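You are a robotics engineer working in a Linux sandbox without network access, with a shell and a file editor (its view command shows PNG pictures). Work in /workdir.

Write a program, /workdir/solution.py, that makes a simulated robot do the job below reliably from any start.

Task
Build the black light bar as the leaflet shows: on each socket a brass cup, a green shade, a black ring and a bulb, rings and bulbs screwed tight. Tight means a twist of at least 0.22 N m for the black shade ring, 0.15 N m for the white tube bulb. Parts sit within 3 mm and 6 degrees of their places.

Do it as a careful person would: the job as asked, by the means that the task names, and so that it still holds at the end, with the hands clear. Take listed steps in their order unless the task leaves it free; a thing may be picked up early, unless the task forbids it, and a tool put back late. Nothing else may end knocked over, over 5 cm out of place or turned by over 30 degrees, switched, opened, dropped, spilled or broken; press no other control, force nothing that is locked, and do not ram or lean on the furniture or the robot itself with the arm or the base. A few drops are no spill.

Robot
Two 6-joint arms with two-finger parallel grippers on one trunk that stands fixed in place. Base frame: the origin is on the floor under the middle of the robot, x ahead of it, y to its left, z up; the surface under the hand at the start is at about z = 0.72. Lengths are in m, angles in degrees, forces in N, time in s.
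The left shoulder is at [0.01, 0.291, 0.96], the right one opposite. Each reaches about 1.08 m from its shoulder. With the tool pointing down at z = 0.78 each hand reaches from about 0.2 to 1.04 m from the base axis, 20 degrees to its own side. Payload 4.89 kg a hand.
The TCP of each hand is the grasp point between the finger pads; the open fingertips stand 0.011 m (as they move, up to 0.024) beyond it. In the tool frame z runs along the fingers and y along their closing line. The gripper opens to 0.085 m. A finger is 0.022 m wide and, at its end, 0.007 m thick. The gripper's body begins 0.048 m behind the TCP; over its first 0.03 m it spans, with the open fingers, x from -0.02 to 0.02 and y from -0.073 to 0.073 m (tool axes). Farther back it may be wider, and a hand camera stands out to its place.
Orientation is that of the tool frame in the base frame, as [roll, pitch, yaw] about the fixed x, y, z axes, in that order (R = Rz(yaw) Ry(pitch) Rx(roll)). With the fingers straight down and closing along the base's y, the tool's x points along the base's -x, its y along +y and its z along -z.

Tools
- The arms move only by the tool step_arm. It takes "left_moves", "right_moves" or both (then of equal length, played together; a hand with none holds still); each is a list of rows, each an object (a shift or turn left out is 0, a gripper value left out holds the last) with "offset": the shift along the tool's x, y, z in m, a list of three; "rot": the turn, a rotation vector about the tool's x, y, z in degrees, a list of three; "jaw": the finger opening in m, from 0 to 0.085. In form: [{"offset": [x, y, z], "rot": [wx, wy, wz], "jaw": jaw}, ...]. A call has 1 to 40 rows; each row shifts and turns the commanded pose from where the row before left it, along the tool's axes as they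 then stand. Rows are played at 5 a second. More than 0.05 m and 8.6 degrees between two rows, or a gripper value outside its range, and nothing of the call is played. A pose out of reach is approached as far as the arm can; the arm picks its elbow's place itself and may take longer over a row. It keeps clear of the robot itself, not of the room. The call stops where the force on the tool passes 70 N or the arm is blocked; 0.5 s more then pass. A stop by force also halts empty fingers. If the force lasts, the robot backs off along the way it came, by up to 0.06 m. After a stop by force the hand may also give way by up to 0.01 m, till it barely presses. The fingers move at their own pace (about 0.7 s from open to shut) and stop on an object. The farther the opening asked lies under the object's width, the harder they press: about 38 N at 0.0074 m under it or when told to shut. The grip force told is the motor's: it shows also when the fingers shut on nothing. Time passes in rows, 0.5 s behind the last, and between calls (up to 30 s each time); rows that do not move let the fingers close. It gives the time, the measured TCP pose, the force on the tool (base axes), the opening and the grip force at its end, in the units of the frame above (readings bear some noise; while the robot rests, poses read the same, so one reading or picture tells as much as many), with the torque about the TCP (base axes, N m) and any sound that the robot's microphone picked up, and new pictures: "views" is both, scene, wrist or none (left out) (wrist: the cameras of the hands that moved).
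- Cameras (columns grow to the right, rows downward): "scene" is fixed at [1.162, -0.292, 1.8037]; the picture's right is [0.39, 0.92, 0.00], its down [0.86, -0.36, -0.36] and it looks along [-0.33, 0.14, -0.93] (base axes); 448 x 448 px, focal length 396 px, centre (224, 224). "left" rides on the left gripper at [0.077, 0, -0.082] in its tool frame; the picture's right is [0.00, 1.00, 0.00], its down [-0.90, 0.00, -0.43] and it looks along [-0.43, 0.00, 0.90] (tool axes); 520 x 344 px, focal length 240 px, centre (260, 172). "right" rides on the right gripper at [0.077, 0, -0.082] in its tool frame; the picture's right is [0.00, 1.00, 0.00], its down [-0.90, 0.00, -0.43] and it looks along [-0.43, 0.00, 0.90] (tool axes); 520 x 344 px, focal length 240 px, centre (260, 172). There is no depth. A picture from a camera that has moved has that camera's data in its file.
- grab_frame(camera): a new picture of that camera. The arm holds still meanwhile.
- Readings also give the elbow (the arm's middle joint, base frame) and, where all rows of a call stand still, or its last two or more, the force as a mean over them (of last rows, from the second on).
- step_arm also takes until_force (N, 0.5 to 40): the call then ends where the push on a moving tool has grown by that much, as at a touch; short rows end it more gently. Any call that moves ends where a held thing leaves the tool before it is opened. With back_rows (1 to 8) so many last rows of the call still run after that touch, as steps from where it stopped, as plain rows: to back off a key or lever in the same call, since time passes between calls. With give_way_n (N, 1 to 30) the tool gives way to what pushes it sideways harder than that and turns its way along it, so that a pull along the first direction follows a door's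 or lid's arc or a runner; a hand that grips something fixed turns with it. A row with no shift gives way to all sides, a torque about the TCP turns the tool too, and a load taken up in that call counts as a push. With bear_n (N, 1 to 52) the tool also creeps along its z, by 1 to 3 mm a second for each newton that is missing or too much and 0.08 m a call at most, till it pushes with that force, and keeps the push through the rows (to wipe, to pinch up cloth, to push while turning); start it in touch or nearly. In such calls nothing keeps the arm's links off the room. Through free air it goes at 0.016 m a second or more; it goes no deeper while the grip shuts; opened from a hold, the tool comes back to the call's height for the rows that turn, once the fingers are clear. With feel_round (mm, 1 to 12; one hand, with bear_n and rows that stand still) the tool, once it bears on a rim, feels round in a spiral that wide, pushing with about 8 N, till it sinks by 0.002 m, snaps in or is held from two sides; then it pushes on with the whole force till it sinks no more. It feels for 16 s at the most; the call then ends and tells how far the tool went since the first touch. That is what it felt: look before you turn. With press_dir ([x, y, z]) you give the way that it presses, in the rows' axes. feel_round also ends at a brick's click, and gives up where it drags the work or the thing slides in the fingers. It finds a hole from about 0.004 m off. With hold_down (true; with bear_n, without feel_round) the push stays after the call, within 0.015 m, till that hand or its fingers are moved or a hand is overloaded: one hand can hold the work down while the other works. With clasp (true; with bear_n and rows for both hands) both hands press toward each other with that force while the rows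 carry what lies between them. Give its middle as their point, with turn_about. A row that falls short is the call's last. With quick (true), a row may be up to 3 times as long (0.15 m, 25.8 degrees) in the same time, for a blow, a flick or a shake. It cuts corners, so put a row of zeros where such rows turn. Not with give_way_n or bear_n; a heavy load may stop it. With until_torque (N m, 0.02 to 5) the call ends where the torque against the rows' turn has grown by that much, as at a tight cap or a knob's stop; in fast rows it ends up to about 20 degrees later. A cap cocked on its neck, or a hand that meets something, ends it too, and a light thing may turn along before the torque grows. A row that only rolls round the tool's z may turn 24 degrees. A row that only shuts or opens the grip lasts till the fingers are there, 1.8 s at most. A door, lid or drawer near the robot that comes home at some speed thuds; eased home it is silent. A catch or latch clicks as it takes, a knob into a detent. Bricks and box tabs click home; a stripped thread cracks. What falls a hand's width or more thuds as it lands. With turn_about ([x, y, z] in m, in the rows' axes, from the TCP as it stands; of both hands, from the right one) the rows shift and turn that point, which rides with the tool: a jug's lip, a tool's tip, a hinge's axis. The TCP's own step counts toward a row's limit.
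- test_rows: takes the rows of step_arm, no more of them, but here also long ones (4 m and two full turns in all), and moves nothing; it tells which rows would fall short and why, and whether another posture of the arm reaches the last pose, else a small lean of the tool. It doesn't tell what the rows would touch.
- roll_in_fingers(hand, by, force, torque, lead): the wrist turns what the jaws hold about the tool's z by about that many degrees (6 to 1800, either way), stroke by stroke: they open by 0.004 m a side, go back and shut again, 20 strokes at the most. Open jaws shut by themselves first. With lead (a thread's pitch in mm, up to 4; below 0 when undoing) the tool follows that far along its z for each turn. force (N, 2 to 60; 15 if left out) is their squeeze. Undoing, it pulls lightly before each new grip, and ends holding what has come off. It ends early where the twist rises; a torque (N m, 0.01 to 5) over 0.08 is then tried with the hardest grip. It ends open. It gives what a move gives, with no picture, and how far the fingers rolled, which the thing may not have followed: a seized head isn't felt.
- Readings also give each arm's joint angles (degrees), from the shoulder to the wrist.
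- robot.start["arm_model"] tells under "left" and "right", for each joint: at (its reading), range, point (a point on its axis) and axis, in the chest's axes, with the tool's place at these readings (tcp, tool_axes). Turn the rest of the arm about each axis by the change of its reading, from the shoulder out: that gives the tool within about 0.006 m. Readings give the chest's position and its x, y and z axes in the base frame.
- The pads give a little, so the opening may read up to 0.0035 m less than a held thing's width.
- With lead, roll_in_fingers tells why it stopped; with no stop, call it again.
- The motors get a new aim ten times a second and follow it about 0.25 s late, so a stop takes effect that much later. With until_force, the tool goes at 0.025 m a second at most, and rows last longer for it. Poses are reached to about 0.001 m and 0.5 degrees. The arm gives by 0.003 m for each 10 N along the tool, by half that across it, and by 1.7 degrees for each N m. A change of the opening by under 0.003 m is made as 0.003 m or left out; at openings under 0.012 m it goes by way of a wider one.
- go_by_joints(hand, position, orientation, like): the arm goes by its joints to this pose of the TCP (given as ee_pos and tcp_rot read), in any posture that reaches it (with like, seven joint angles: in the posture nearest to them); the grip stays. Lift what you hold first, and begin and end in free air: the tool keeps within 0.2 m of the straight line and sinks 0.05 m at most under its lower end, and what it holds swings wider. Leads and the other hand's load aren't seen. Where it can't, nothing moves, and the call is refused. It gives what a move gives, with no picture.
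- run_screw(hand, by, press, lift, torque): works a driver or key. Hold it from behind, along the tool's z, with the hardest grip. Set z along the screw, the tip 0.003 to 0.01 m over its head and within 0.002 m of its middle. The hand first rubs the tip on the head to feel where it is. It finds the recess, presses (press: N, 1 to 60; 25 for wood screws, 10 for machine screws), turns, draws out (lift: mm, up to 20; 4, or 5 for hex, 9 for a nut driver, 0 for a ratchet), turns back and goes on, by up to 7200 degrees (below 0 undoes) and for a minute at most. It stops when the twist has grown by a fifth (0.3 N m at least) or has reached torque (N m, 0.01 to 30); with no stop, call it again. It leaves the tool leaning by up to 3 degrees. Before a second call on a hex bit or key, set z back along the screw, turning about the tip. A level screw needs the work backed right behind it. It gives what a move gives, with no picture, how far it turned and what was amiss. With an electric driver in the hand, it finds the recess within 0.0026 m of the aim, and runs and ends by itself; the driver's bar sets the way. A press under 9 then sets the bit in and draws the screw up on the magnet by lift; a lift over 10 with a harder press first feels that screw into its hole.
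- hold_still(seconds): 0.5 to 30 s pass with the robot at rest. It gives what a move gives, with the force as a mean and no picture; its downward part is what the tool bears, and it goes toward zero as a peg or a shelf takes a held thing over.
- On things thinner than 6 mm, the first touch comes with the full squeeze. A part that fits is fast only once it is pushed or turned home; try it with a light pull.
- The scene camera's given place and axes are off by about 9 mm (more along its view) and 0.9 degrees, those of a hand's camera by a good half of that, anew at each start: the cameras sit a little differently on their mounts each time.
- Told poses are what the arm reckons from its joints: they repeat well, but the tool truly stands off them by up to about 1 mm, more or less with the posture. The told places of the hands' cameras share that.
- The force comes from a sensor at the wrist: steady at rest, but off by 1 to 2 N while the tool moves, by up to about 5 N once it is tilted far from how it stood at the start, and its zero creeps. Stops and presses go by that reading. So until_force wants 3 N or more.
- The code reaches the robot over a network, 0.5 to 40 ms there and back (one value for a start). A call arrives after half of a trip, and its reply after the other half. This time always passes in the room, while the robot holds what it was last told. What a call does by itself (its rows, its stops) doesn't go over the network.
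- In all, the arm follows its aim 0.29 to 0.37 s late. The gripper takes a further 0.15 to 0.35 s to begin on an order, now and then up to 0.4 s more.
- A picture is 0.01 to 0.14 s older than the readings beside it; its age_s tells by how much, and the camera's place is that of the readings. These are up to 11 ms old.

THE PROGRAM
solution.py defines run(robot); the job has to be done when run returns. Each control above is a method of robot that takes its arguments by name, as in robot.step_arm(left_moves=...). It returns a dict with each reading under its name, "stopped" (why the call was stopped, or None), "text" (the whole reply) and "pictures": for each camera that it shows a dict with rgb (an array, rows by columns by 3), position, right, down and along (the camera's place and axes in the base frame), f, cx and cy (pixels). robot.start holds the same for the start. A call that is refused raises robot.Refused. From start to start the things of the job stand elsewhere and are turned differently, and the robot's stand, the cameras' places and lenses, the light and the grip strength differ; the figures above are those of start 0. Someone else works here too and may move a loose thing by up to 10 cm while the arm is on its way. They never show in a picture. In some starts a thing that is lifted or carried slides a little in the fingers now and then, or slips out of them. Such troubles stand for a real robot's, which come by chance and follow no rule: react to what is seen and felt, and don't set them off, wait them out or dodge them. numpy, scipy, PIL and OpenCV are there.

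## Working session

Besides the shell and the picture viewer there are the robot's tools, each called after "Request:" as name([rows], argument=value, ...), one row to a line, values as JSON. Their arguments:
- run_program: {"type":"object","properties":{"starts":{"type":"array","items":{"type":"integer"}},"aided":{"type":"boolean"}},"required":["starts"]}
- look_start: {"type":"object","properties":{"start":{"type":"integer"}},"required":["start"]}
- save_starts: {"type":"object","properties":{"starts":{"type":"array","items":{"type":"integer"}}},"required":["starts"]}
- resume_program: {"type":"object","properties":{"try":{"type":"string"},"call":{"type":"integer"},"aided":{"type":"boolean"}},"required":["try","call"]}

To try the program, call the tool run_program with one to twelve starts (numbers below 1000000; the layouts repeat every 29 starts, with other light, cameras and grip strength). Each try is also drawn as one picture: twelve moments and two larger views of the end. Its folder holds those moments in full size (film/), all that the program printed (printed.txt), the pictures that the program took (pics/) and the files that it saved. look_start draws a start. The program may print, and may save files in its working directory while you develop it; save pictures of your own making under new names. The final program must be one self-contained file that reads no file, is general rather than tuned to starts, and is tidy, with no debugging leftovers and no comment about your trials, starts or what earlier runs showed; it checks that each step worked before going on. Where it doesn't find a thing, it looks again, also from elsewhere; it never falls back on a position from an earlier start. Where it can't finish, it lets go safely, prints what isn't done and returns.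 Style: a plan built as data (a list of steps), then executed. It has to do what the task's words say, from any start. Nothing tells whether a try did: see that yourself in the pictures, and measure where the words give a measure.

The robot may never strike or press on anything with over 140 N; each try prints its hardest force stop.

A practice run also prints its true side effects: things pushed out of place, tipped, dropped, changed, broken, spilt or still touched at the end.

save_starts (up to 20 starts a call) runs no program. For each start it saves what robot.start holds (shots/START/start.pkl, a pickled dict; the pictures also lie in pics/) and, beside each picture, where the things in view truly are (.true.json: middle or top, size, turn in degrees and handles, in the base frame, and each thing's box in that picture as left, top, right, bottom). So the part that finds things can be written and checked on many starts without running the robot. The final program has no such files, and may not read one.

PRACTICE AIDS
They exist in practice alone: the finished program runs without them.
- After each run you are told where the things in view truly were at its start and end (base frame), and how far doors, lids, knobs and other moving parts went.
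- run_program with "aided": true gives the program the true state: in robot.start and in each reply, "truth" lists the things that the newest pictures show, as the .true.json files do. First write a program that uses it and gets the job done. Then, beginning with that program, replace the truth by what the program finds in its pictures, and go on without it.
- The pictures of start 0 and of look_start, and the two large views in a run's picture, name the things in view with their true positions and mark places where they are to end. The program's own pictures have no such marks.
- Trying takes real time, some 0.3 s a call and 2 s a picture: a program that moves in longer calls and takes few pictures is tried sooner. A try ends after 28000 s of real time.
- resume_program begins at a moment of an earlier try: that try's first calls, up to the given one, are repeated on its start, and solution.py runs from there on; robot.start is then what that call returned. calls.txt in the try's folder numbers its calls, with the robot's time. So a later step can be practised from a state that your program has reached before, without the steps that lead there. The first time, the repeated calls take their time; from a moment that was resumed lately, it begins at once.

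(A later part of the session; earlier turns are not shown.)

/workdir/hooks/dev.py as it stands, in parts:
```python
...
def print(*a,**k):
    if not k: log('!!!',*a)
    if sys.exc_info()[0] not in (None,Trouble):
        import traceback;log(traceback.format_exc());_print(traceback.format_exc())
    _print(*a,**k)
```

Request:
run_program(starts=[1101,1102,1103,1104,1105,1106,1107,1108,1109,1110,1111,1112])

```text
start 1101: the program ran to its end; ended at 1607 s after 356 calls; force stops 0; side effects: none; picture: runs/054_start1101/film.png
truly, at the start (base frame, m): brass socket cup middle [0.809, -0.622, 0.733], turned 171.0 degrees; green enamel shade middle [0.707, -0.365, 0.742], turned 90.0 degrees; brass socket cup middle [0.639, -0.482, 0.733], turned -77.0 degrees; green enamel shade middle [0.719, -0.208, 0.742], turned 90.0 degrees; brass socket cup middle [0.975, -0.428, 0.733], turned 94.0 degrees; green enamel shade middle [0.707, -0.055, 0.742], turned 90.0 degrees; black shade ring middle [0.55, -0.565, 0.728], turned -29.0 degrees; white tube bulb middle [0.951, -0.17, 0.742], turned 151.0 degrees; black shade ring middle [0.726, -0.597, 0.728], turned -173.0 degrees; white tube bulb middle [0.756, 0.205, 0.742], turned 76.0 degrees; black shade ring middle [0.853, -0.508, 0.728], turned 167.0 degrees; white tube bulb middle [0.603, 0.098, 0.742], turned -25.0 degrees; leaflet middle [0.529, -0.19, 0.853], turned 90.0 degrees; bulb block middle [0.78, 0.09, 0.732], turned 90.0 degrees
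truly, at the end (base frame, m): green enamel shade middle [0.847, -0.208, 0.793], turned 118.0 degrees; brass socket cup middle [0.847, -0.209, 0.758], turned -50.0 degrees; green enamel shade middle [0.847, -0.358, 0.793], turned 68.0 degrees; brass socket cup middle [0.846, -0.359, 0.758], turned 85.0 degrees; green enamel shade middle [0.846, -0.06, 0.793], turned 87.0 degrees; black shade ring middle [0.847, -0.209, 0.782], turned 52.0 degrees; white tube bulb middle [0.847, -0.359, 0.824], turned 164.0 degrees; black shade ring middle [0.846, -0.059, 0.782], turned -112.0 degrees; white tube bulb middle [0.847, -0.209, 0.824], turned 115.0 degrees; black shade ring middle [0.847, -0.359, 0.782], turned 103.0 degrees; white tube bulb middle [0.846, -0.059, 0.824], turned -178.0 degrees; leaflet middle [0.529, -0.19, 0.853], turned 90.0 degrees; leaflet middle [0.491, 0.73, 0.853], turned 90.0 degrees; walnut cup peg middle [0.666, 0.47, 0.759], turned 90.0 degrees; walnut cup peg middle [0.666, 0.415, 0.759], turned 90.0 degrees; walnut cup peg middle [0.666, 0.36, 0.759], turned 90.0 degrees
Trouble with 'put on the first shade': the fingers found 0 mm where the shade should be.
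The light bar is built.

start 1102: the program ran to its end; ended at 1558 s after 328 calls; force stops 0; side effects: none; picture: runs/054_start1102/film.png
truly, at the start (base frame, m): brass socket cup middle [0.673, -0.494, 0.733], turned 114.0 degrees; green enamel shade middle [0.749, -0.262, 0.742], turned 91.0 degrees; brass socket cup middle [0.813, -0.388, 0.733], turned 60.0 degrees; green enamel shade middle [0.767, -0.106, 0.742], turned 93.0 degrees; brass socket cup middle [0.952, -0.549, 0.733], turned -45.0 degrees; green enamel shade middle [0.752, 0.041, 0.742], turned 89.0 degrees; black shade ring middle [0.806, -0.475, 0.728], turned -180.0 degrees; white tube bulb middle [0.763, 0.265, 0.742], turned 69.0 degrees; black shade ring middle [0.724, -0.391, 0.728], turned -107.0 degrees; white tube bulb middle [1.011, -0.039, 0.742], turned -67.0 degrees; black shade ring middle [0.978, -0.413, 0.728], turned -145.0 degrees; white tube bulb middle [0.976, 0.317, 0.742], turned -59.0 degrees; leaflet middle [0.546, -0.063, 0.853], turned 82.0 degrees
truly, at the end (base frame, m): brass socket cup middle [0.899, -0.111, 0.758], turned -144.0 degrees; green enamel shade middle [0.899, -0.111, 0.793], turned 79.0 degrees; brass socket cup middle [0.898, -0.261, 0.758], turned 71.0 degrees; green enamel shade middle [0.902, 0.039, 0.793], turned 136.0 degrees; brass socket cup middle [0.9, 0.04, 0.758], turned 20.0 degrees; green enamel shade middle [0.897, -0.26, 0.793], turned 62.0 degrees; black shade ring middle [0.901, 0.04, 0.782], turned -87.0 degrees; white tube bulb middle [0.898, -0.26, 0.824], turned -173.0 degrees; black shade ring middle [0.898, -0.26, 0.782], turned -115.0 degrees; white tube bulb middle [0.9, -0.11, 0.824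], turned 159.0 degrees; black shade ring middle [0.9, -0.11, 0.782], turned -144.0 degrees; white tube bulb middle [0.901, 0.04, 0.823], turned 110.0 degrees
The light bar is built.

start 1103: the program ran to its end; ended at 1543 s after 344 calls; force stops 0; side effects: none; picture: runs/054_start1103/film.png
truly, at the start (base frame, m): brass socket cup middle [0.708, -0.495, 0.733], turned 101.0 degrees; green enamel shade middle [0.689, -0.364, 0.742], turned 92.0 degrees; brass socket cup middle [0.661, -0.586, 0.733], turned -97.0 degrees; green enamel shade middle [0.691, -0.198, 0.742], turned 89.0 degrees; brass socket cup middle [0.954, -0.268, 0.733], turned -38.0 degrees; green enamel shade middle [0.687, -0.047, 0.742], turned 82.0 degrees; black shade ring middle [0.925, -0.528, 0.728], turned -121.0 degrees; white tube bulb middle [0.965, -0.082, 0.742], turned -49.0 degrees; black shade ring middle [0.796, -0.597, 0.728], turned -57.0 degrees; white tube bulb middle [0.764, 0.078, 0.775], turned 94.0 degrees; black shade ring middle [0.95, -0.402, 0.728], turned 175.0 degrees; white tube bulb middle [0.688, 0.188, 0.742], turned 128.0 degrees; leaflet middle [0.496, -0.154, 0.853], turned 92.0 degrees; bulb block middle [0.764, 0.078, 0.732], turned 94.0 degrees; walnut cup peg middle [0.666, 0.36, 0.759], turned 90.0 degrees; walnut cup peg middle [0.714, 0.36, 0.759], turned 90.0 degrees
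truly, at the end (base frame, m): green enamel shade middle [0.848, -0.21, 0.793], turned 112.0 degrees; brass socket cup middle [0.847, -0.21, 0.758], turned -36.0 degrees; green enamel shade middle [0.848, -0.06, 0.793], turned 92.0 degrees; brass socket cup middle [0.848, -0.359, 0.758], turned -51.0 degrees; green enamel shade middle [0.848, -0.359, 0.793], turned 58.0 degrees; black shade ring middle [0.848, -0.36, 0.782], turned -120.0 degrees; white tube bulb middle [0.848, -0.36, 0.824], turned 157.0 degrees; black shade ring middle [0.848, -0.21, 0.782], turned 6.0 degrees; white tube bulb middle [0.848, -0.21, 0.824], turned 56.0 degrees; black shade ring middle [0.847, -0.06, 0.782], turned 103.0 degrees; white tube bulb middle [0.847, -0.06, 0.824], turned 110.0 degrees; leaflet middle [0.496, -0.154, 0.853], turned 92.0 degrees; walnut cup peg middle [0.666, 0.47, 0.759], turned 90.0 degrees; walnut cup peg middle [0.666, 0.415, 0.759], turned 90.0 degrees; walnut cup peg middle [0.666, 0.36, 0.759], turned 90.0 degrees
Trouble with 'put on the second shade': the fingers found 0 mm where the shade should be.
The light bar is built.

start 1104: the program ran to its end; ended at 1643 s after 367 calls; force stops 0; side effects: none; picture: runs/054_start1104/film.png
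truly, at the start (base frame, m): brass socket cup middle [0.476, -0.408, 0.733], turned 71.0 degrees; green enamel shade middle [0.67, -0.261, 0.742], turned 90.0 degrees; brass socket cup middle [0.716, -0.53, 0.733], turned 92.0 degrees; green enamel shade middle [0.642, -0.118, 0.742], turned 89.0 degrees; brass socket cup middle [0.911, -0.135, 0.733], turned 91.0 degrees; green enamel shade middle [0.658, 0.067, 0.742], turned 79.0 degrees; black shade ring middle [0.835, -0.439, 0.728], turned 93.0 degrees; white tube bulb middle [0.819, 0.299, 0.742], turned -93.0 degrees; black shade ring middle [0.623, -0.414, 0.728], turned -10.0 degrees; white tube bulb middle [0.914, 0.197, 0.741], turned -66.0 degrees; black shade ring middle [0.744, -0.413, 0.728], turned -134.0 degrees; white tube bulb middle [0.662, 0.323, 0.742], turned -13.0 degrees; bulb block middle [0.73, 0.19, 0.732], turned 90.0 degrees; leaflet middle [0.429, -0.112, 0.853], turned 90.0 degrees; walnut cup peg middle [0.616, 0.46, 0.759], turned 90.0 degrees; walnut cup peg middle [0.664, 0.46, 0.759], turned 90.0 degrees
truly, at the end (base frame, m): brass socket cup middle [0.799, -0.258, 0.758], turned 90.0 degrees; green enamel shade middle [0.798, -0.111, 0.793], turned 99.0 degrees; brass socket cup middle [0.797, 0.041, 0.758], turned -174.0 degrees; green enamel shade middle [0.798, -0.259, 0.793], turned 75.0 degrees; brass socket cup middle [0.798, -0.11, 0.758], turned 82.0 degrees; green enamel shade middle [0.797, 0.04, 0.793], turned 75.0 degrees; black shade ring middle [0.799, -0.26, 0.782], turned 22.0 degrees; white tube bulb middle [0.799, -0.26, 0.824], turned 105.0 degrees; black shade ring middle [0.798, -0.11, 0.782], turned 63.0 degrees; white tube bulb middle [0.798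, -0.11, 0.824], turned -165.0 degrees; black shade ring middle [0.798, 0.04, 0.782], turned 161.0 degrees; white tube bulb middle [0.798, 0.04, 0.824], turned 133.0 degrees; walnut cup peg middle [0.616, 0.46, 0.759], turned 90.0 degrees; walnut cup peg middle [0.664, 0.46, 0.759], turned 90.0 degrees; peg block middle [0.64, 0.515, 0.728], turned 90.0 degrees; leaflet middle [0.429, -0.112, 0.853], turned 90.0 degrees
Trouble with 'put on the second ring': the hand met something on the way down to the ring.
The light bar is built.

start 1105: the program ran to its end; ended at 1706 s after 383 calls; force stops 0; side effects: none; picture: runs/054_start1105/film.png
truly, at the start (base frame, m): brass socket cup middle [0.698, -0.383, 0.733], turned 91.0 degrees; green enamel shade middle [0.71, -0.267, 0.742], turned -6.0 degrees; brass socket cup middle [0.89, -0.4, 0.733], turned 99.0 degrees; green enamel shade middle [0.663, -0.109, 0.742], turned 94.0 degrees; brass socket cup middle [0.568, -0.415, 0.733], turned -105.0 degrees; green enamel shade middle [0.699, 0.038, 0.742], turned 90.0 degrees; black shade ring middle [0.918, -0.505, 0.728], turned -72.0 degrees; white tube bulb middle [0.923, 0.294, 0.742], turned 81.0 degrees; black shade ring middle [0.7, -0.497, 0.728], turned -4.0 degrees; white tube bulb middle [0.807, 0.164, 0.775], turned 95.0 degrees; black shade ring middle [0.787, -0.438, 0.728], turned 156.0 degrees; white tube bulb middle [0.759, 0.333, 0.742], turned 152.0 degrees; leaflet middle [0.468, -0.152, 0.853], turned 90.0 degrees; bulb block middle [0.807, 0.164, 0.732], turned 95.0 degrees; black light bar middle [0.85, -0.11, 0.757], turned 90.0 degrees
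truly, at the end (base frame, m): green enamel shade middle [0.846, -0.109, 0.793], turned 7.0 degrees; brass socket cup middle [0.846, -0.26, 0.758], turned 108.0 degrees; green enamel shade middle [0.846, -0.259, 0.793], turned 82.0 degrees; green enamel shade middle [0.845, 0.041, 0.793], turned 98.0 degrees; black shade ring middle [0.845, 0.04, 0.782], turned 17.0 degrees; white tube bulb middle [0.846, -0.26, 0.823], turned 121.0 degrees; black shade ring middle [0.846, -0.11, 0.782], turned 78.0 degrees; white tube bulb middle [0.846, -0.11, 0.823], turned 79.0 degrees; black shade ring middle [0.846, -0.26, 0.782], turned -179.0 degrees; white tube bulb middle [0.845, 0.04, 0.824], turned 141.0 degrees; leaflet middle [0.468, -0.152, 0.853], turned 90.0 degrees; walnut cup peg middle [0.666, 0.46, 0.759], turned 90.0 degrees; walnut cup peg middle [0.666, 0.515, 0.759], turned 90.0 degrees
Trouble with 'put on the second cup': the cup slipped out of the right hand.
Trouble with 'put on the second shade': the fingers found 0 mm where the shade should be.
The light bar is built.

start 1106: the program ran to its end; ended at 1593 s after 343 calls; force stops 0; side effects: none; picture: runs/054_start1106/film.png
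truly, at the start (base frame, m): brass socket cup middle [0.585, -0.496, 0.733], turned -121.0 degrees; green enamel shade middle [0.709, -0.307, 0.742], turned 97.0 degrees; brass socket cup middle [0.725, -0.441, 0.733], turned -58.0 degrees; green enamel shade middle [0.663, -0.151, 0.742], turned -93.0 degrees; brass socket cup middle [0.963, -0.404, 0.733], turned -41.0 degrees; green enamel shade middle [0.665, 0.006, 0.742], turned 98.0 degrees; black shade ring middle [0.708, -0.591, 0.728], turned -176.0 degrees; white tube bulb middle [0.974, 0.071, 0.742], turned 36.0 degrees; black shade ring middle [0.838, -0.6, 0.728], turned -173.0 degrees; white tube bulb middle [0.905, 0.218, 0.742], turned -126.0 degrees; black shade ring middle [0.865, -0.513, 0.728], turned 54.0 degrees; white tube bulb middle [0.655, 0.209, 0.742], turned -89.0 degrees; leaflet middle [0.474, -0.168, 0.853], turned 90.0 degrees; bulb block middle [0.78, 0.14, 0.732], turned 90.0 degrees; black light bar middle [0.85, -0.16, 0.757], turned 90.0 degrees
truly, at the end (base frame, m): brass socket cup middle [0.847, -0.309, 0.758], turned -101.0 degrees; green enamel shade middle [0.846, -0.31, 0.793], turned 95.0 degrees; brass socket cup middle [0.846, -0.16, 0.758], turned -37.0 degrees; green enamel shade middle [0.848, -0.01, 0.793], turned -52.0 degrees; green enamel shade middle [0.848, -0.16, 0.793], turned 85.0 degrees; black shade ring middle [0.848, -0.01, 0.782], turned -83.0 degrees; white tube bulb middle [0.847, -0.31, 0.824], turned 131.0 degrees; black shade ring middle [0.847, -0.16, 0.782], turned -93.0 degrees; white tube bulb middle [0.847, -0.16, 0.824], turned 129.0 degrees; black shade ring middle [0.847, -0.31, 0.782], turned 88.0 degrees; white tube bulb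 middle [0.848, -0.01, 0.824], turned 128.0 degrees; leaflet middle [0.474, -0.168, 0.853], turned 90.0 degrees; walnut cup peg middle [0.666, 0.465, 0.759], turned 90.0 degrees; walnut cup peg middle [0.666, 0.41, 0.759], turned 90.0 degrees
Trouble with 'put on the third shade': the shade slipped out of the left hand.
The light bar is built.

start 1107: the program ran to its end; ended at 1674 s after 368 calls; force stops 0; side effects: none; picture: runs/054_start1107/film.png
truly, at the start (base frame, m): brass socket cup middle [0.654, -0.52, 0.733], turned -144.0 degrees; green enamel shade middle [0.662, -0.388, 0.742], turned 82.0 degrees; brass socket cup middle [0.912, -0.402, 0.733], turned 113.0 degrees; green enamel shade middle [0.667, -0.132, 0.742], turned 94.0 degrees; brass socket cup middle [0.912, -0.503, 0.733], turned -27.0 degrees; green enamel shade middle [0.657, 0.045, 0.742], turned 90.0 degrees; black shade ring middle [0.814, -0.409, 0.728], turned 38.0 degrees; white tube bulb middle [0.734, 0.289, 0.742], turned 76.0 degrees; black shade ring middle [0.912, -0.298, 0.728], turned 105.0 degrees; white tube bulb middle [0.864, 0.299, 0.742], turned 162.0 degrees; black shade ring middle [0.755, -0.52, 0.728], turned -63.0 degrees; white tube bulb middle [0.533, 0.134, 0.742], turned -23.0 degrees; bulb block middle [0.73, 0.19, 0.732], turned 90.0 degrees; black light bar middle [0.8, -0.11, 0.757], turned 90.0 degrees; leaflet middle [0.456, -0.187, 0.853], turned 84.0 degrees
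truly, at the end (base frame, m): green enamel shade middle [0.8, -0.11, 0.793], turned 105.0 degrees; brass socket cup middle [0.798, -0.261, 0.758], turned 115.0 degrees; green enamel shade middle [0.799, 0.038, 0.793], turned 103.0 degrees; brass socket cup middle [0.798, 0.038, 0.758], turned 85.0 degrees; green enamel shade middle [0.798, -0.261, 0.793], turned 62.0 degrees; black shade ring middle [0.798, -0.261, 0.782], turned 28.0 degrees; white tube bulb middle [0.798, -0.261, 0.824], turned 124.0 degrees; black shade ring middle [0.799, -0.111, 0.782], turned -33.0 degrees; white tube bulb middle [0.799, -0.111, 0.824], turned 133.0 degrees; black shade ring middle [0.799, 0.039, 0.782], turned 32.0 degrees; white tube bulb middle [0.799, 0.039, 0.824], turned 141.0 degrees; leaflet middle [0.456, -0.187, 0.853], turned 84.0 degrees; peg block middle [0.64, 0.515, 0.728], turned 90.0 degrees
Trouble with 'put on the first ring': the fingers found 40 mm where the ring should be.
The light bar is built.

start 1108: the program ran to its end; ended at 1575 s after 322 calls; force stops 0; side effects: none; picture: runs/054_start1108/film.png
truly, at the start (base frame, m): brass socket cup middle [0.579, 0.45, 0.733], turned -20.0 degrees; green enamel shade middle [0.66, 0.272, 0.742], turned -90.0 degrees; brass socket cup middle [0.45, 0.407, 0.733], turned -23.0 degrees; green enamel shade middle [0.691, 0.128, 0.742], turned -89.0 degrees; brass socket cup middle [0.414, 0.529, 0.733], turned 177.0 degrees; green enamel shade middle [0.657, -0.031, 0.742], turned -163.0 degrees; black shade ring middle [0.581, 0.542, 0.728], turned 57.0 degrees; white tube bulb middle [0.398, 0.025, 0.742], turned 63.0 degrees; black shade ring middle [0.812, 0.357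, 0.728], turned 88.0 degrees; white tube bulb middle [0.505, -0.3, 0.742], turned 113.0 degrees; black shade ring middle [0.78, 0.445, 0.728], turned -100.0 degrees; white tube bulb middle [0.395, -0.098, 0.742], turned 8.0 degrees; black light bar middle [0.5, 0.11, 0.757], turned -90.0 degrees; bulb block middle [0.57, -0.19, 0.732], turned -90.0 degrees; leaflet middle [0.87, 0.043, 0.853], turned -90.0 degrees
truly, at the end (base frame, m): green enamel shade middle [0.497, -0.041, 0.793], turned -127.0 degrees; green enamel shade middle [0.498, 0.259, 0.793], turned -81.0 degrees; brass socket cup middle [0.498, -0.039, 0.758], turned 57.0 degrees; green enamel shade middle [0.498, 0.11, 0.793], turned -129.0 degrees; black shade ring middle [0.498, -0.04, 0.782], turned -67.0 degrees; white tube bulb middle [0.499, 0.26, 0.824], turned -34.0 degrees; black shade ring middle [0.499, 0.26, 0.782], turned 13.0 degrees; white tube bulb middle [0.499, 0.11, 0.823], turned -160.0 degrees; black shade ring middle [0.499, 0.11, 0.782], turned 152.0 degrees; white tube bulb middle [0.498, -0.04, 0.824], turned 8.0 degrees; short notched divider middle [0.485, -0.435, 0.748], turned -90.0 degrees; short notched divider middle [0.485, -0.475, 0.748], turned -90.0 degrees; long plain divider middle [0.485, -0.515, 0.748], turned -90.0 degrees; long notched divider middle [0.485, -0.555, 0.748], turned -90.0 degrees; divider rack middle [0.485, -0.515, 0.73], turned -90.0 degrees; long plain divider middle [0.485, -0.595, 0.748], turned -90.0 degrees
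The light bar is built.

start 1109: the program ran to its end; ended at 1717 s after 370 calls; force stops 0; side effects: none; picture: runs/054_start1109/film.png
truly, at the start (base frame, m): brass socket cup middle [0.566, -0.514, 0.733], turned -9.0 degrees; green enamel shade middle [0.698, -0.388, 0.742], turned 90.0 degrees; brass socket cup middle [0.839, -0.378, 0.733], turned -82.0 degrees; green enamel shade middle [0.751, -0.165, 0.742], turned 79.0 degrees; brass socket cup middle [1.025, -0.541, 0.733], turned -156.0 degrees; green enamel shade middle [0.73, 0.03, 0.742], turned -9.0 degrees; black shade ring middle [0.929, -0.52, 0.728], turned 76.0 degrees; white tube bulb middle [1.003, -0.03, 0.742], turned 150.0 degrees; black shade ring middle [0.68, -0.534, 0.728], turned 67.0 degrees; white tube bulb middle [0.83, 0.19, 0.775], turned 90.0 degrees; black shade ring middle [0.926, -0.42, 0.728], turned 13.0 degrees; white tube bulb middle [0.902, 0.318, 0.742], turned 177.0 degrees; leaflet middle [0.518, -0.095, 0.853], turned 91.0 degrees; bulb block middle [0.83, 0.19, 0.732], turned 90.0 degrees; black light bar middle [0.9, -0.11, 0.757], turned 90.0 degrees
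truly, at the end (base frame, m): brass socket cup middle [0.899, -0.11, 0.758], turned 83.0 degrees; green enamel shade middle [0.897, -0.259, 0.793], turned 102.0 degrees; brass socket cup middle [0.898, -0.26, 0.758], turned -80.0 degrees; green enamel shade middle [0.898, -0.11, 0.793], turned 59.0 degrees; green enamel shade middle [0.901, 0.04, 0.793], turned 44.0 degrees; black shade ring middle [0.898, -0.11, 0.782], turned 163.0 degrees; white tube bulb middle [0.897, -0.26, 0.824], turned 110.0 degrees; black shade ring middle [0.9, 0.04, 0.782], turned 149.0 degrees; white tube bulb middle [0.898, -0.11, 0.824], turned 73.0 degrees; black shade ring middle [0.897, -0.26, 0.782], turned 35.0 degrees; white tube bulb middle [0.9, 0.04, 0.824], turned 140.0 degrees
Trouble with 'put on the second ring': the hand met something on the way down to the ring.
The light bar is built.

start 1110: the program ran to its end; ended at 1719 s after 384 calls; force stops 0; side effects: none; picture: runs/054_start1110/film.png
truly, at the start (base frame, m): brass socket cup middle [0.764, -0.413, 0.733], turned 25.0 degrees; green enamel shade middle [0.766, -0.268, 0.742], turned 88.0 degrees; brass socket cup middle [0.969, -0.416, 0.733], turned 172.0 degrees; green enamel shade middle [0.764, -0.114, 0.742], turned 89.0 degrees; brass socket cup middle [1.007, -0.171, 0.733], turned 69.0 degrees; green enamel shade middle [0.77, 0.03, 0.742], turned 89.0 degrees; black shade ring middle [0.857, -0.507, 0.728], turned 16.0 degrees; white tube bulb middle [0.612, 0.215, 0.742], turned -161.0 degrees; black shade ring middle [0.599, -0.378, 0.728], turned -84.0 degrees; white tube bulb middle [0.933, 0.296, 0.742], turned 51.0 degrees; black shade ring middle [1.003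, -0.289, 0.728], turned 19.0 degrees; white tube bulb middle [0.783, 0.285, 0.742], turned -94.0 degrees; leaflet middle [0.557, -0.094, 0.853], turned 95.0 degrees; bulb block middle [0.83, 0.19, 0.732], turned 90.0 degrees; walnut cup peg middle [0.716, 0.46, 0.759], turned 90.0 degrees; walnut cup peg middle [0.764, 0.46, 0.759], turned 90.0 degrees
truly, at the end (base frame, m): green enamel shade middle [0.899, -0.11, 0.793], turned 73.0 degrees; brass socket cup middle [0.898, -0.11, 0.758], turned -158.0 degrees; green enamel shade middle [0.899, 0.041, 0.793], turned 131.0 degrees; brass socket cup middle [0.898, -0.26, 0.758], turned 129.0 degrees; green enamel shade middle [0.898, -0.259, 0.793], turned 67.0 degrees; black shade ring middle [0.899, 0.04, 0.782], turned 108.0 degrees; white tube bulb middle [0.898, -0.26, 0.824], turned 106.0 degrees; black shade ring middle [0.898, -0.26, 0.782], turned -175.0 degrees; white tube bulb middle [0.898, -0.11, 0.824], turned 135.0 degrees; black shade ring middle [0.898, -0.11, 0.782], turned -5.0 degrees; white tube bulb middle [0.899, 0.04, 0.824], turned 116.0 degrees
Trouble with 'put on the first cup': the fingers found 40 mm where the cup should be.
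The light bar is built.

start 1111: the program ran to its end; ended at 1513 s after 315 calls; force stops 0; side effects: none; picture: runs/054_start1111/film.png
truly, at the start (base frame, m): brass socket cup middle [0.593, -0.383, 0.733], turned 169.0 degrees; green enamel shade middle [0.7, -0.263, 0.742], turned 98.0 degrees; brass socket cup middle [0.958, -0.216, 0.733], turned -137.0 degrees; green enamel shade middle [0.674, -0.108, 0.742], turned -95.0 degrees; brass socket cup middle [0.746, -0.435, 0.733], turned 160.0 degrees; green enamel shade middle [0.698, 0.046, 0.742], turned 89.0 degrees; black shade ring middle [0.828, -0.543, 0.728], turned 91.0 degrees; white tube bulb middle [0.607, 0.197, 0.742], turned -15.0 degrees; black shade ring middle [0.567, -0.475, 0.728], turned 109.0 degrees; white tube bulb middle [0.796, 0.259, 0.742], turned -86.0 degrees; black shade ring middle [0.897, -0.408, 0.728], turned 141.0 degrees; white tube bulb middle [0.948, 0.264, 0.742], turned -2.0 degrees; leaflet middle [0.472, -0.123, 0.853], turned 89.0 degrees; bulb block middle [0.78, 0.19, 0.732], turned 90.0 degrees; black light bar middle [0.85, -0.11, 0.757], turned 90.0 degrees
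truly, at the end (base frame, m): brass socket cup middle [0.848, -0.259, 0.758], turned 156.0 degrees; green enamel shade middle [0.848, -0.111, 0.793], turned 112.0 degrees; brass socket cup middle [0.849, 0.04, 0.758], turned -100.0 degrees; green enamel shade middle [0.846, -0.26, 0.793], turned -112.0 degrees; green enamel shade middle [0.848, 0.04, 0.793], turned 89.0 degrees; black shade ring middle [0.849, 0.04, 0.782], turned -173.0 degrees; white tube bulb middle [0.847, -0.26, 0.824], turned 129.0 degrees; black shade ring middle [0.848, -0.11, 0.782], turned -176.0 degrees; white tube bulb middle [0.848, -0.11, 0.824], turned 99.0 degrees; black shade ring middle [0.847, -0.26, 0.782], turned 141.0 degrees; white tube bulb middle [0.849, 0.04, 0.824], turned 131.0 degrees; walnut cup peg middle [0.666, 0.46, 0.759], turned 90.0 degrees; walnut cup peg middle [0.666, 0.515, 0.759], turned 90.0 degrees; leaflet middle [0.472, -0.123, 0.853], turned 89.0 degrees
The light bar is built.

start 1112: the program ran to its end; ended at 1757 s after 386 calls; force stops 0; side effects: none; picture: runs/054_start1112/film.png
truly, at the start (base frame, m): brass socket cup middle [0.727, -0.386, 0.733], turned 133.0 degrees; green enamel shade middle [0.739, -0.268, 0.742], turned 90.0 degrees; brass socket cup middle [0.972, -0.542, 0.733], turned 87.0 degrees; green enamel shade middle [0.713, -0.122, 0.742], turned 88.0 degrees; brass socket cup middle [0.815, -0.526, 0.733], turned -26.0 degrees; green enamel shade middle [0.76, 0.049, 0.742], turned 103.0 degrees; black shade ring middle [0.562, -0.49, 0.728], turned 23.0 degrees; white tube bulb middle [0.932, 0.274, 0.742], turned 98.0 degrees; black shade ring middle [0.951, -0.394, 0.728], turned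 101.0 degrees; white tube bulb middle [1.007, 0.033, 0.742], turned -171.0 degrees; black shade ring middle [1.005, -0.11, 0.728], turned -62.0 degrees; white tube bulb middle [0.704, 0.245, 0.742], turned -103.0 degrees; leaflet middle [0.519, -0.107, 0.853], turned 90.0 degrees; bulb block middle [0.83, 0.19, 0.732], turned 90.0 degrees
truly, at the end (base frame, m): brass socket cup middle [0.898, -0.259, 0.758], turned 172.0 degrees; green enamel shade middle [0.9, -0.11, 0.793], turned 75.0 degrees; green enamel shade middle [0.904, 0.04, 0.793], turned 144.0 degrees; green enamel shade middle [0.898, -0.261, 0.793], turned 80.0 degrees; black shade ring middle [0.903, 0.04, 0.782], turned 116.0 degrees; white tube bulb middle [0.898, -0.26, 0.824], turned -179.0 degrees; black shade ring middle [0.901, -0.11, 0.782], turned 57.0 degrees; white tube bulb middle [0.901, -0.11, 0.824], turned 146.0 degrees; black shade ring middle [0.898, -0.26, 0.782], turned -18.0 degrees; white tube bulb middle [0.903, 0.04, 0.824], turned 122.0 degrees
Trouble with 'put on the first ring': the hand met something on the way down to the ring.
The light bar is built.
```

Request:
run_program(starts=[1113,1114,1115,1116,1117])

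```text
start 1113: the program ran to its end; ended at 1487 s after 303 calls; force stops 0; side effects: none; picture: runs/055_start1113/film.png
truly, at the start (base frame, m): brass socket cup middle [0.504, 0.551, 0.733], turned 90.0 degrees; green enamel shade middle [0.674, 0.265, 0.742], turned -84.0 degrees; brass socket cup middle [0.538, 0.419, 0.733], turned 53.0 degrees; green enamel shade middle [0.643, 0.109, 0.742], turned -86.0 degrees; brass socket cup middle [0.642, 0.451, 0.733], turned -122.0 degrees; green enamel shade middle [0.645, -0.054, 0.742], turned -88.0 degrees; black shade ring middle [0.743, 0.436, 0.728], turned -169.0 degrees; white tube bulb middle [0.414, -0.227, 0.742], turned -23.0 degrees; black shade ring middle [0.383, 0.273, 0.728], turned 122.0 degrees; white tube bulb middle [0.709, -0.256, 0.742], turned 126.0 degrees; black shade ring middle [0.424, 0.381, 0.728], turned -102.0 degrees; white tube bulb middle [0.667, -0.177, 0.775], turned -83.0 degrees; bulb block middle [0.582, -0.188, 0.732], turned -83.0 degrees; black light bar middle [0.5, 0.11, 0.757], turned -90.0 degrees; leaflet middle [0.868, 0.131, 0.853], turned -92.0 degrees; walnut cup peg middle [0.636, -0.46, 0.759], turned -90.0 degrees
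truly, at the end (base frame, m): brass socket cup middle [0.498, -0.039, 0.758], turned -11.0 degrees; green enamel shade middle [0.498, -0.039, 0.793], turned -112.0 degrees; brass socket cup middle [0.498, 0.11, 0.758], turned 26.0 degrees; green enamel shade middle [0.499, 0.111, 0.793], turned -77.0 degrees; green enamel shade middle [0.498, 0.259, 0.793], turned -66.0 degrees; black shade ring middle [0.499, 0.11, 0.782], turned 122.0 degrees; white tube bulb middle [0.499, 0.26, 0.824], turned -44.0 degrees; black shade ring middle [0.499, 0.26, 0.782], turned 85.0 degrees; white tube bulb middle [0.499, 0.11, 0.824], turned -27.0 degrees; black shade ring middle [0.499, -0.04, 0.782], turned -135.0 degrees; white tube bulb middle [0.499, -0.04, 0.824], turned -59.0 degrees; short notched divider middle [0.485, -0.435, 0.748], turned -90.0 degrees; short notched divider middle [0.485, -0.475, 0.748], turned -90.0 degrees; long plain divider middle [0.485, -0.515, 0.748], turned -90.0 degrees; long notched divider middle [0.485, -0.555, 0.748], turned -90.0 degrees; divider rack middle [0.485, -0.515, 0.73], turned -90.0 degrees
The light bar is built.

start 1114: the program ran to its end; ended at 1627 s after 357 calls; force stops 0; side effects: none; picture: runs/055_start1114/film.png
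truly, at the start (base frame, m): brass socket cup middle [0.617, 0.534, 0.733], turned -30.0 degrees; green enamel shade middle [0.676, 0.253, 0.742], turned 176.0 degrees; brass socket cup middle [0.427, 0.419, 0.733], turned -97.0 degrees; green enamel shade middle [0.674, 0.097, 0.742], turned -89.0 degrees; brass socket cup middle [0.387, 0.282, 0.733], turned -36.0 degrees; green enamel shade middle [0.643, -0.045, 0.742], turned -90.0 degrees; black shade ring middle [0.721, 0.407, 0.728], turned -113.0 degrees; white tube bulb middle [0.38, 0.029, 0.742], turned 163.0 degrees; black shade ring middle [0.434, 0.503, 0.728], turned 170.0 degrees; white tube bulb middle [0.454, -0.297, 0.742], turned -164.0 degrees; black shade ring middle [0.623, 0.383, 0.728], turned 68.0 degrees; white tube bulb middle [0.793, -0.149, 0.742], turned 128.0 degrees; bulb block middle [0.57, -0.19, 0.732], turned -90.0 degrees; black light bar middle [0.5, 0.11, 0.757], turned -90.0 degrees; short notched divider middle [0.485, -0.435, 0.748], turned -90.0 degrees; walnut cup peg middle [0.636, -0.46, 0.759], turned -90.0 degrees
truly, at the end (base frame, m): green enamel shade middle [0.499, -0.039, 0.793], turned 140.0 degrees; green enamel shade middle [0.5, 0.11, 0.793], turned -83.0 degrees; brass socket cup middle [0.5, -0.039, 0.758], turned -52.0 degrees; green enamel shade middle [0.501, 0.26, 0.793], turned -59.0 degrees; black shade ring middle [0.5, 0.11, 0.782], turned -166.0 degrees; white tube bulb middle [0.5, 0.26, 0.823], turned -17.0 degrees; black shade ring middle [0.5, -0.04, 0.782], turned -175.0 degrees; white tube bulb middle [0.5, 0.11, 0.824], turned -47.0 degrees; black shade ring middle [0.5, 0.26, 0.782], turned 41.0 degrees; white tube bulb middle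 [0.5, -0.04, 0.824], turned -1.0 degrees; short notched divider middle [0.485, -0.435, 0.748], turned -90.0 degrees; short notched divider middle [0.485, -0.475, 0.748], turned -90.0 degrees; long plain divider middle [0.485, -0.515, 0.748], turned -90.0 degrees; long notched divider middle [0.485, -0.555, 0.748], turned -90.0 degrees; divider rack middle [0.485, -0.515, 0.73], turned -90.0 degrees; long plain divider middle [0.485, -0.595, 0.748], turned -90.0 degrees
Trouble with 'put on the first cup': the fingers found 40 mm where the cup should be.
The light bar is built.

start 1115: the program ran to its end; ended at 1564 s after 334 calls; force stops 0; side effects: none; picture: runs/055_start1115/film.png
truly, at the start (base frame, m): brass socket cup middle [0.749, -0.609, 0.733], turned 81.0 degrees; green enamel shade middle [0.681, -0.377, 0.742], turned 16.0 degrees; brass socket cup middle [0.956, -0.601, 0.733], turned 172.0 degrees; green enamel shade middle [0.696, -0.206, 0.742], turned -10.0 degrees; brass socket cup middle [0.961, -0.503, 0.733], turned -115.0 degrees; green enamel shade middle [0.703, -0.049, 0.742], turned 87.0 degrees; black shade ring middle [0.664, -0.573, 0.728], turned 99.0 degrees; white tube bulb middle [0.924, 0.194, 0.742], turned 170.0 degrees; black shade ring middle [0.844, -0.492, 0.728], turned -21.0 degrees; white tube bulb middle [0.525, 0.104, 0.742], turned -153.0 degrees; black shade ring middle [0.861, -0.581, 0.728], turned 92.0 degrees; white tube bulb middle [0.794, 0.181, 0.742], turned -56.0 degrees; leaflet middle [0.479, -0.237, 0.853], turned 90.0 degrees; bulb block middle [0.78, 0.09, 0.732], turned 90.0 degrees
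truly, at the end (base frame, m): brass socket cup middle [0.846, -0.361, 0.758], turned 159.0 degrees; green enamel shade middle [0.845, -0.06, 0.793], turned 48.0 degrees; brass socket cup middle [0.846, -0.21, 0.758], turned -128.0 degrees; green enamel shade middle [0.847, -0.21, 0.793], turned -16.0 degrees; brass socket cup middle [0.846, -0.062, 0.758], turned -89.0 degrees; green enamel shade middle [0.846, -0.359, 0.793], turned 56.0 degrees; black shade ring middle [0.847, -0.36, 0.782], turned 103.0 degrees; white tube bulb middle [0.847, -0.36, 0.824], turned 166.0 degrees; black shade ring middle [0.846, -0.06, 0.782], turned -71.0 degrees; white tube bulb middle [0.847, -0.21, 0.824], turned -179.0 degrees; black shade ring middle [0.847, -0.21, 0.782], turned 142.0 degrees; white tube bulb middle [0.846, -0.06, 0.824], turned 169.0 degrees; leaflet middle [0.479, -0.237, 0.853], turned 90.0 degrees; walnut cup peg middle [0.666, 0.415, 0.759], turned 90.0 degrees; walnut cup peg middle [0.666, 0.36, 0.759], turned 90.0 degrees
The light bar is built.

start 1116: the program ran to its end; ended at 1489 s after 304 calls; force stops 0; side effects: none; picture: runs/055_start1116/film.png
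truly, at the start (base frame, m): brass socket cup middle [0.685, -0.433, 0.733], turned 81.0 degrees; green enamel shade middle [0.634, -0.272, 0.742], turned 95.0 degrees; brass socket cup middle [0.844, -0.528, 0.733], turned -136.0 degrees; green enamel shade middle [0.657, -0.114, 0.742], turned 101.0 degrees; brass socket cup middle [0.878, -0.41, 0.733], turned 157.0 degrees; green enamel shade middle [0.649, 0.05, 0.742], turned 92.0 degrees; black shade ring middle [0.548, -0.522, 0.728], turned 114.0 degrees; white tube bulb middle [0.552, 0.253, 0.742], turned 97.0 degrees; black shade ring middle [0.77, -0.432, 0.728], turned -103.0 degrees; white tube bulb middle [0.892, 0.191, 0.742], turned 140.0 degrees; black shade ring middle [0.897, -0.19, 0.728], turned -3.0 degrees; white tube bulb middle [0.705, 0.331, 0.742], turned 77.0 degrees; bulb block middle [0.73, 0.19, 0.732], turned 90.0 degrees; leaflet middle [0.438, -0.092, 0.853], turned 94.0 degrees; black light bar middle [0.8, -0.11, 0.757], turned 90.0 degrees
truly, at the end (base frame, m): brass socket cup middle [0.798, 0.04, 0.758], turned 128.0 degrees; green enamel shade middle [0.797, -0.26, 0.793], turned 102.0 degrees; green enamel shade middle [0.799, 0.04, 0.793], turned 106.0 degrees; brass socket cup middle [0.797, -0.259, 0.758], turned 167.0 degrees; green enamel shade middle [0.797, -0.11, 0.793], turned 74.0 degrees; black shade ring middle [0.798, 0.04, 0.782], turned -152.0 degrees; white tube bulb middle [0.797, -0.26, 0.824], turned 123.0 degrees; black shade ring middle [0.797, -0.26, 0.782], turned -104.0 degrees; white tube bulb middle [0.798, -0.11, 0.824], turned 126.0 degrees; black shade ring middle [0.798, -0.11, 0.782], turned -172.0 degrees; white tube bulb middle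 [0.798, 0.04, 0.824], turned 135.0 degrees; walnut cup peg middle [0.616, 0.46, 0.759], turned 90.0 degrees; walnut cup peg middle [0.616, 0.515, 0.759], turned 90.0 degrees; walnut cup peg middle [0.616, 0.57, 0.759], turned 90.0 degrees; walnut cup peg middle [0.664, 0.46, 0.759], turned 90.0 degrees; walnut cup peg middle [0.664, 0.515, 0.759], turned 90.0 degrees
The light bar is built.

start 1117: the program ran to its end; ended at 1468 s after 306 calls; force stops 0; side effects: none; picture: runs/055_start1117/film.png
truly, at the start (base frame, m): brass socket cup middle [0.712, -0.383, 0.733], turned 21.0 degrees; green enamel shade middle [0.681, -0.26, 0.742], turned 98.0 degrees; brass socket cup middle [0.817, -0.427, 0.733], turned 173.0 degrees; green enamel shade middle [0.713, -0.105, 0.742], turned 86.0 degrees; brass socket cup middle [0.952, -0.295, 0.733], turned 175.0 degrees; green enamel shade middle [0.719, 0.058, 0.742], turned 92.0 degrees; black shade ring middle [0.764, -0.519, 0.728], turned 43.0 degrees; white tube bulb middle [0.972, 0.221, 0.742], turned -6.0 degrees; black shade ring middle [0.952, -0.422, 0.728], turned 47.0 degrees; white tube bulb middle [0.768, 0.31, 0.742], turned 116.0 degrees; black shade ring middle [0.891, -0.538, 0.728], turned 102.0 degrees; white tube bulb middle [0.573, 0.172, 0.742], turned 31.0 degrees; bulb block middle [0.78, 0.19, 0.732], turned 90.0 degrees; leaflet middle [0.493, -0.119, 0.853], turned 91.0 degrees; walnut cup peg middle [0.666, 0.46, 0.759], turned 90.0 degrees; walnut cup peg middle [0.714, 0.46, 0.759], turned 90.0 degrees
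truly, at the end (base frame, m): brass socket cup middle [0.847, -0.26, 0.758], turned 42.0 degrees; green enamel shade middle [0.847, -0.11, 0.793], turned 100.0 degrees; green enamel shade middle [0.848, 0.042, 0.793], turned 86.0 degrees; brass socket cup middle [0.848, 0.041, 0.758], turned 179.0 degrees; green enamel shade middle [0.846, -0.259, 0.793], turned 64.0 degrees; black shade ring middle [0.848, -0.109, 0.782], turned 129.0 degrees; white tube bulb middle [0.848, -0.259, 0.824], turned 98.0 degrees; black shade ring middle [0.848, -0.259, 0.782], turned 56.0 degrees; white tube bulb middle [0.848, -0.109, 0.824], turned 111.0 degrees; black shade ring middle [0.848, 0.041, 0.782], turned -161.0 degrees; white tube bulb middle [0.848, 0.041, 0.824], turned 153.0 degrees; walnut cup peg middle [0.666, 0.46, 0.759], turned 90.0 degrees; walnut cup peg middle [0.666, 0.515, 0.759], turned 90.0 degrees; walnut cup peg middle [0.666, 0.57, 0.759], turned 90.0 degrees
The light bar is built.
```

```bash
cd /workdir && cmp solution.py final_v9.py && for d in runs/05[345]_start*; do cmp -s $d/solution.py solution.py || echo differs $d; done; ls -d runs/05[345]_start* | wc -l; cat runs/05[345]_start*/printed.txt | sed -E "s/Trouble with '[^']*': //; s/[0-9]+ mm/N mm/" | sort | uniq -c; ls runs/055_start1117/film | tail -3
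cat > x/ends.py <<'E'
import cv2,glob,numpy as np
ims=[]
for d in sorted(glob.glob('runs/05[345]_start*')):
    f=sorted(glob.glob(d+'/film/*'))
    f=[p for p in f if p.endswith(('.png','.jpg'))]
    im=cv2.imread(f[-1]);h,w=im.shape[:2]
    im=cv2.resize(im[:int(h*0.8)],(320,256),interpolation=cv2.INTER_AREA)
    cv2.putText(im,d[-4:],(4,250),0,0.6,(0,255,255),2);ims.append(im)
ims+=[np.zeros_like(ims[0])]*(30-len(ims))
cv2.imwrite('v/ends.png',np.vstack([np.hstack(ims[i:i+5]) for i in range(0,30,5)]))
print(f[-1])
E
python3 x/ends.py
```

```text
29
     29 The light bar is built.
      1 the cup slipped out of the right hand.
      4 the fingers found N mm where the cup should be.
      1 the fingers found N mm where the ring should be.
      3 the fingers found N mm where the shade should be.
      1 the hand met something on the way down to the cup.
      3 the hand met something on the way down to the ring.
      1 the hand met something on the way down to the shade.
      1 the shade slipped out of the left hand.
09_800s.png
10_1274s.png
11_1468s.png
runs/055_start1117/film/11_1468s.png
```

View /workdir/v/ends.png

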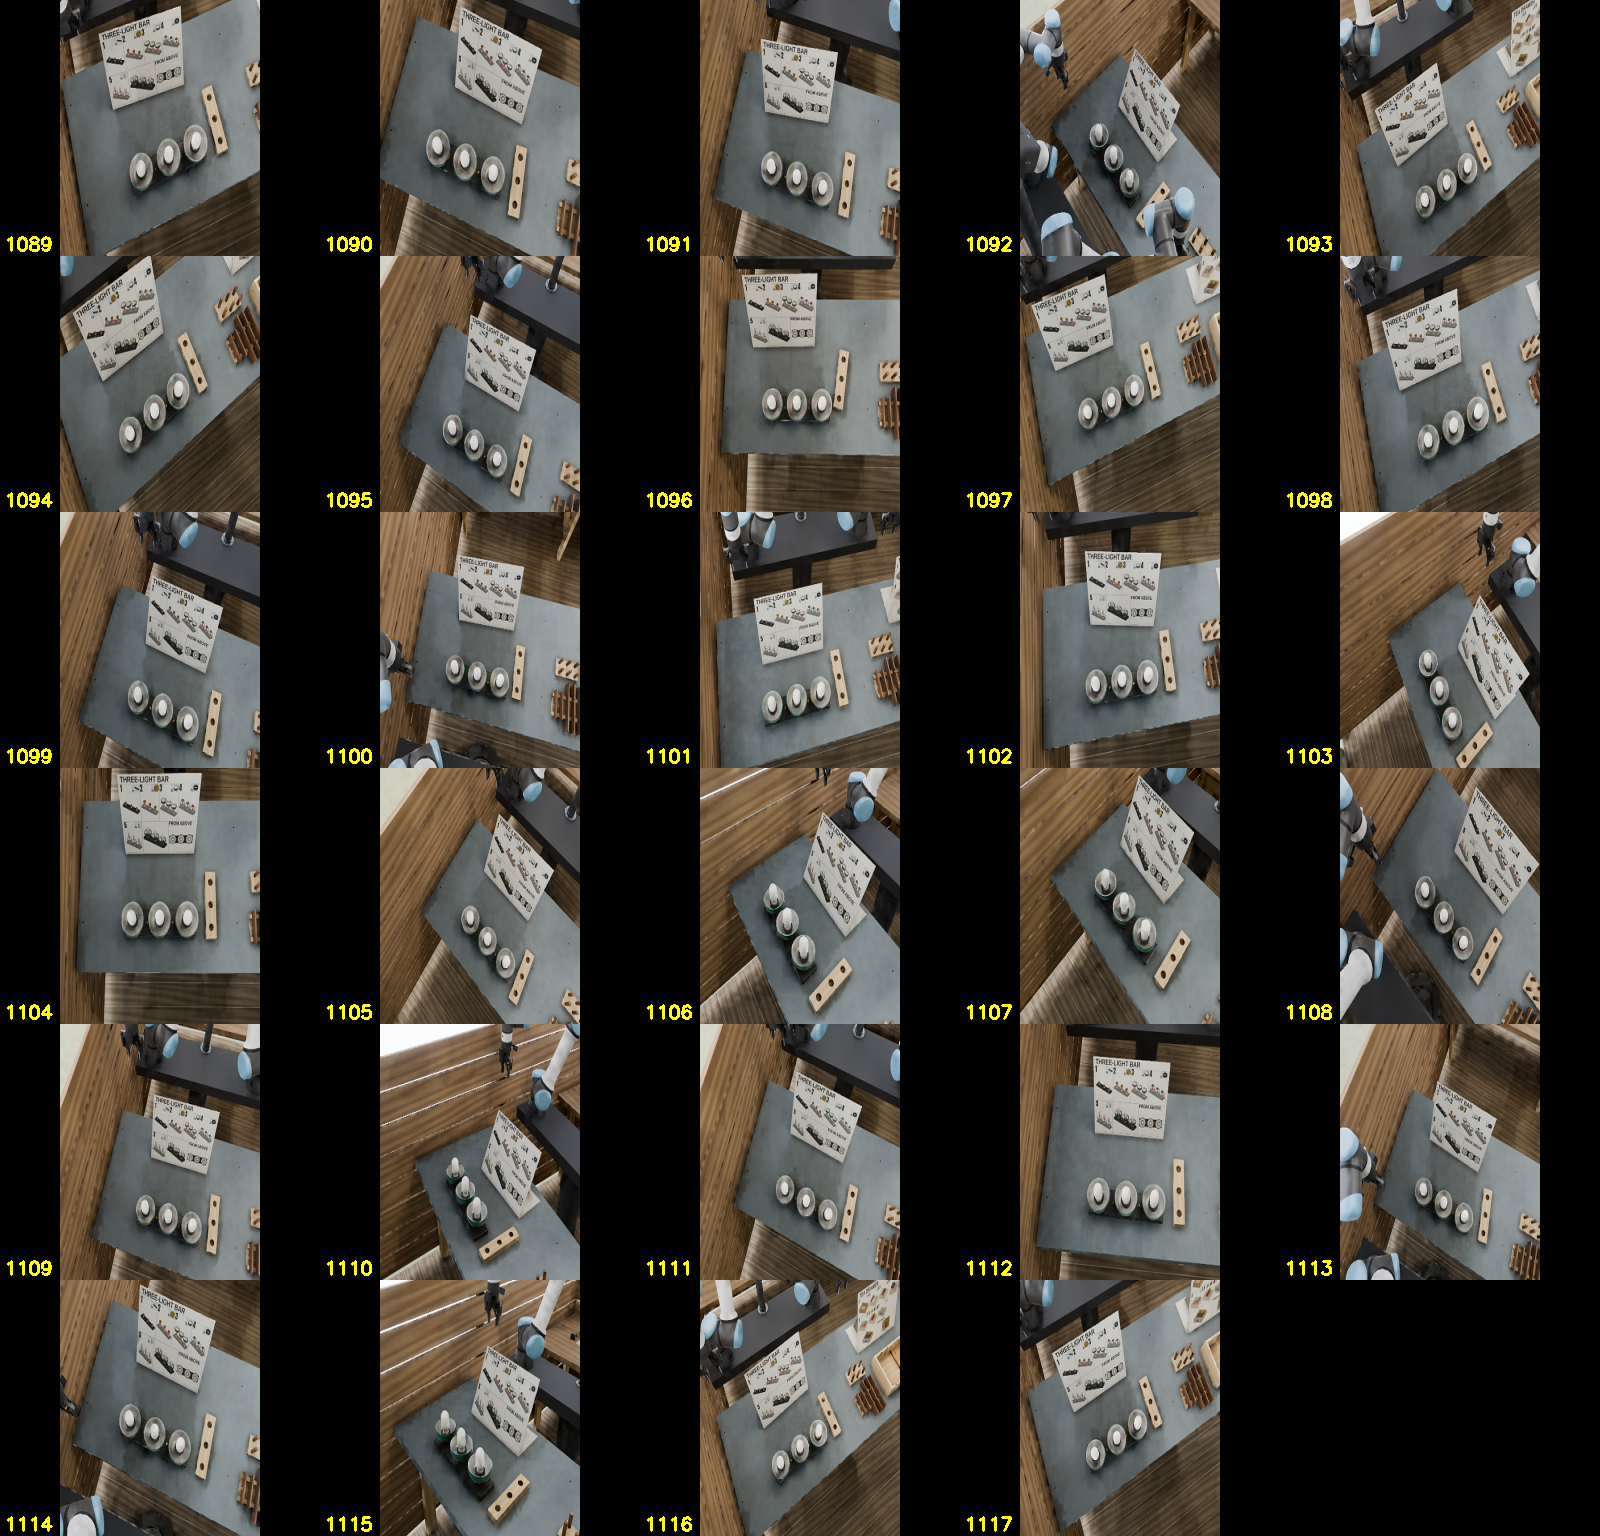

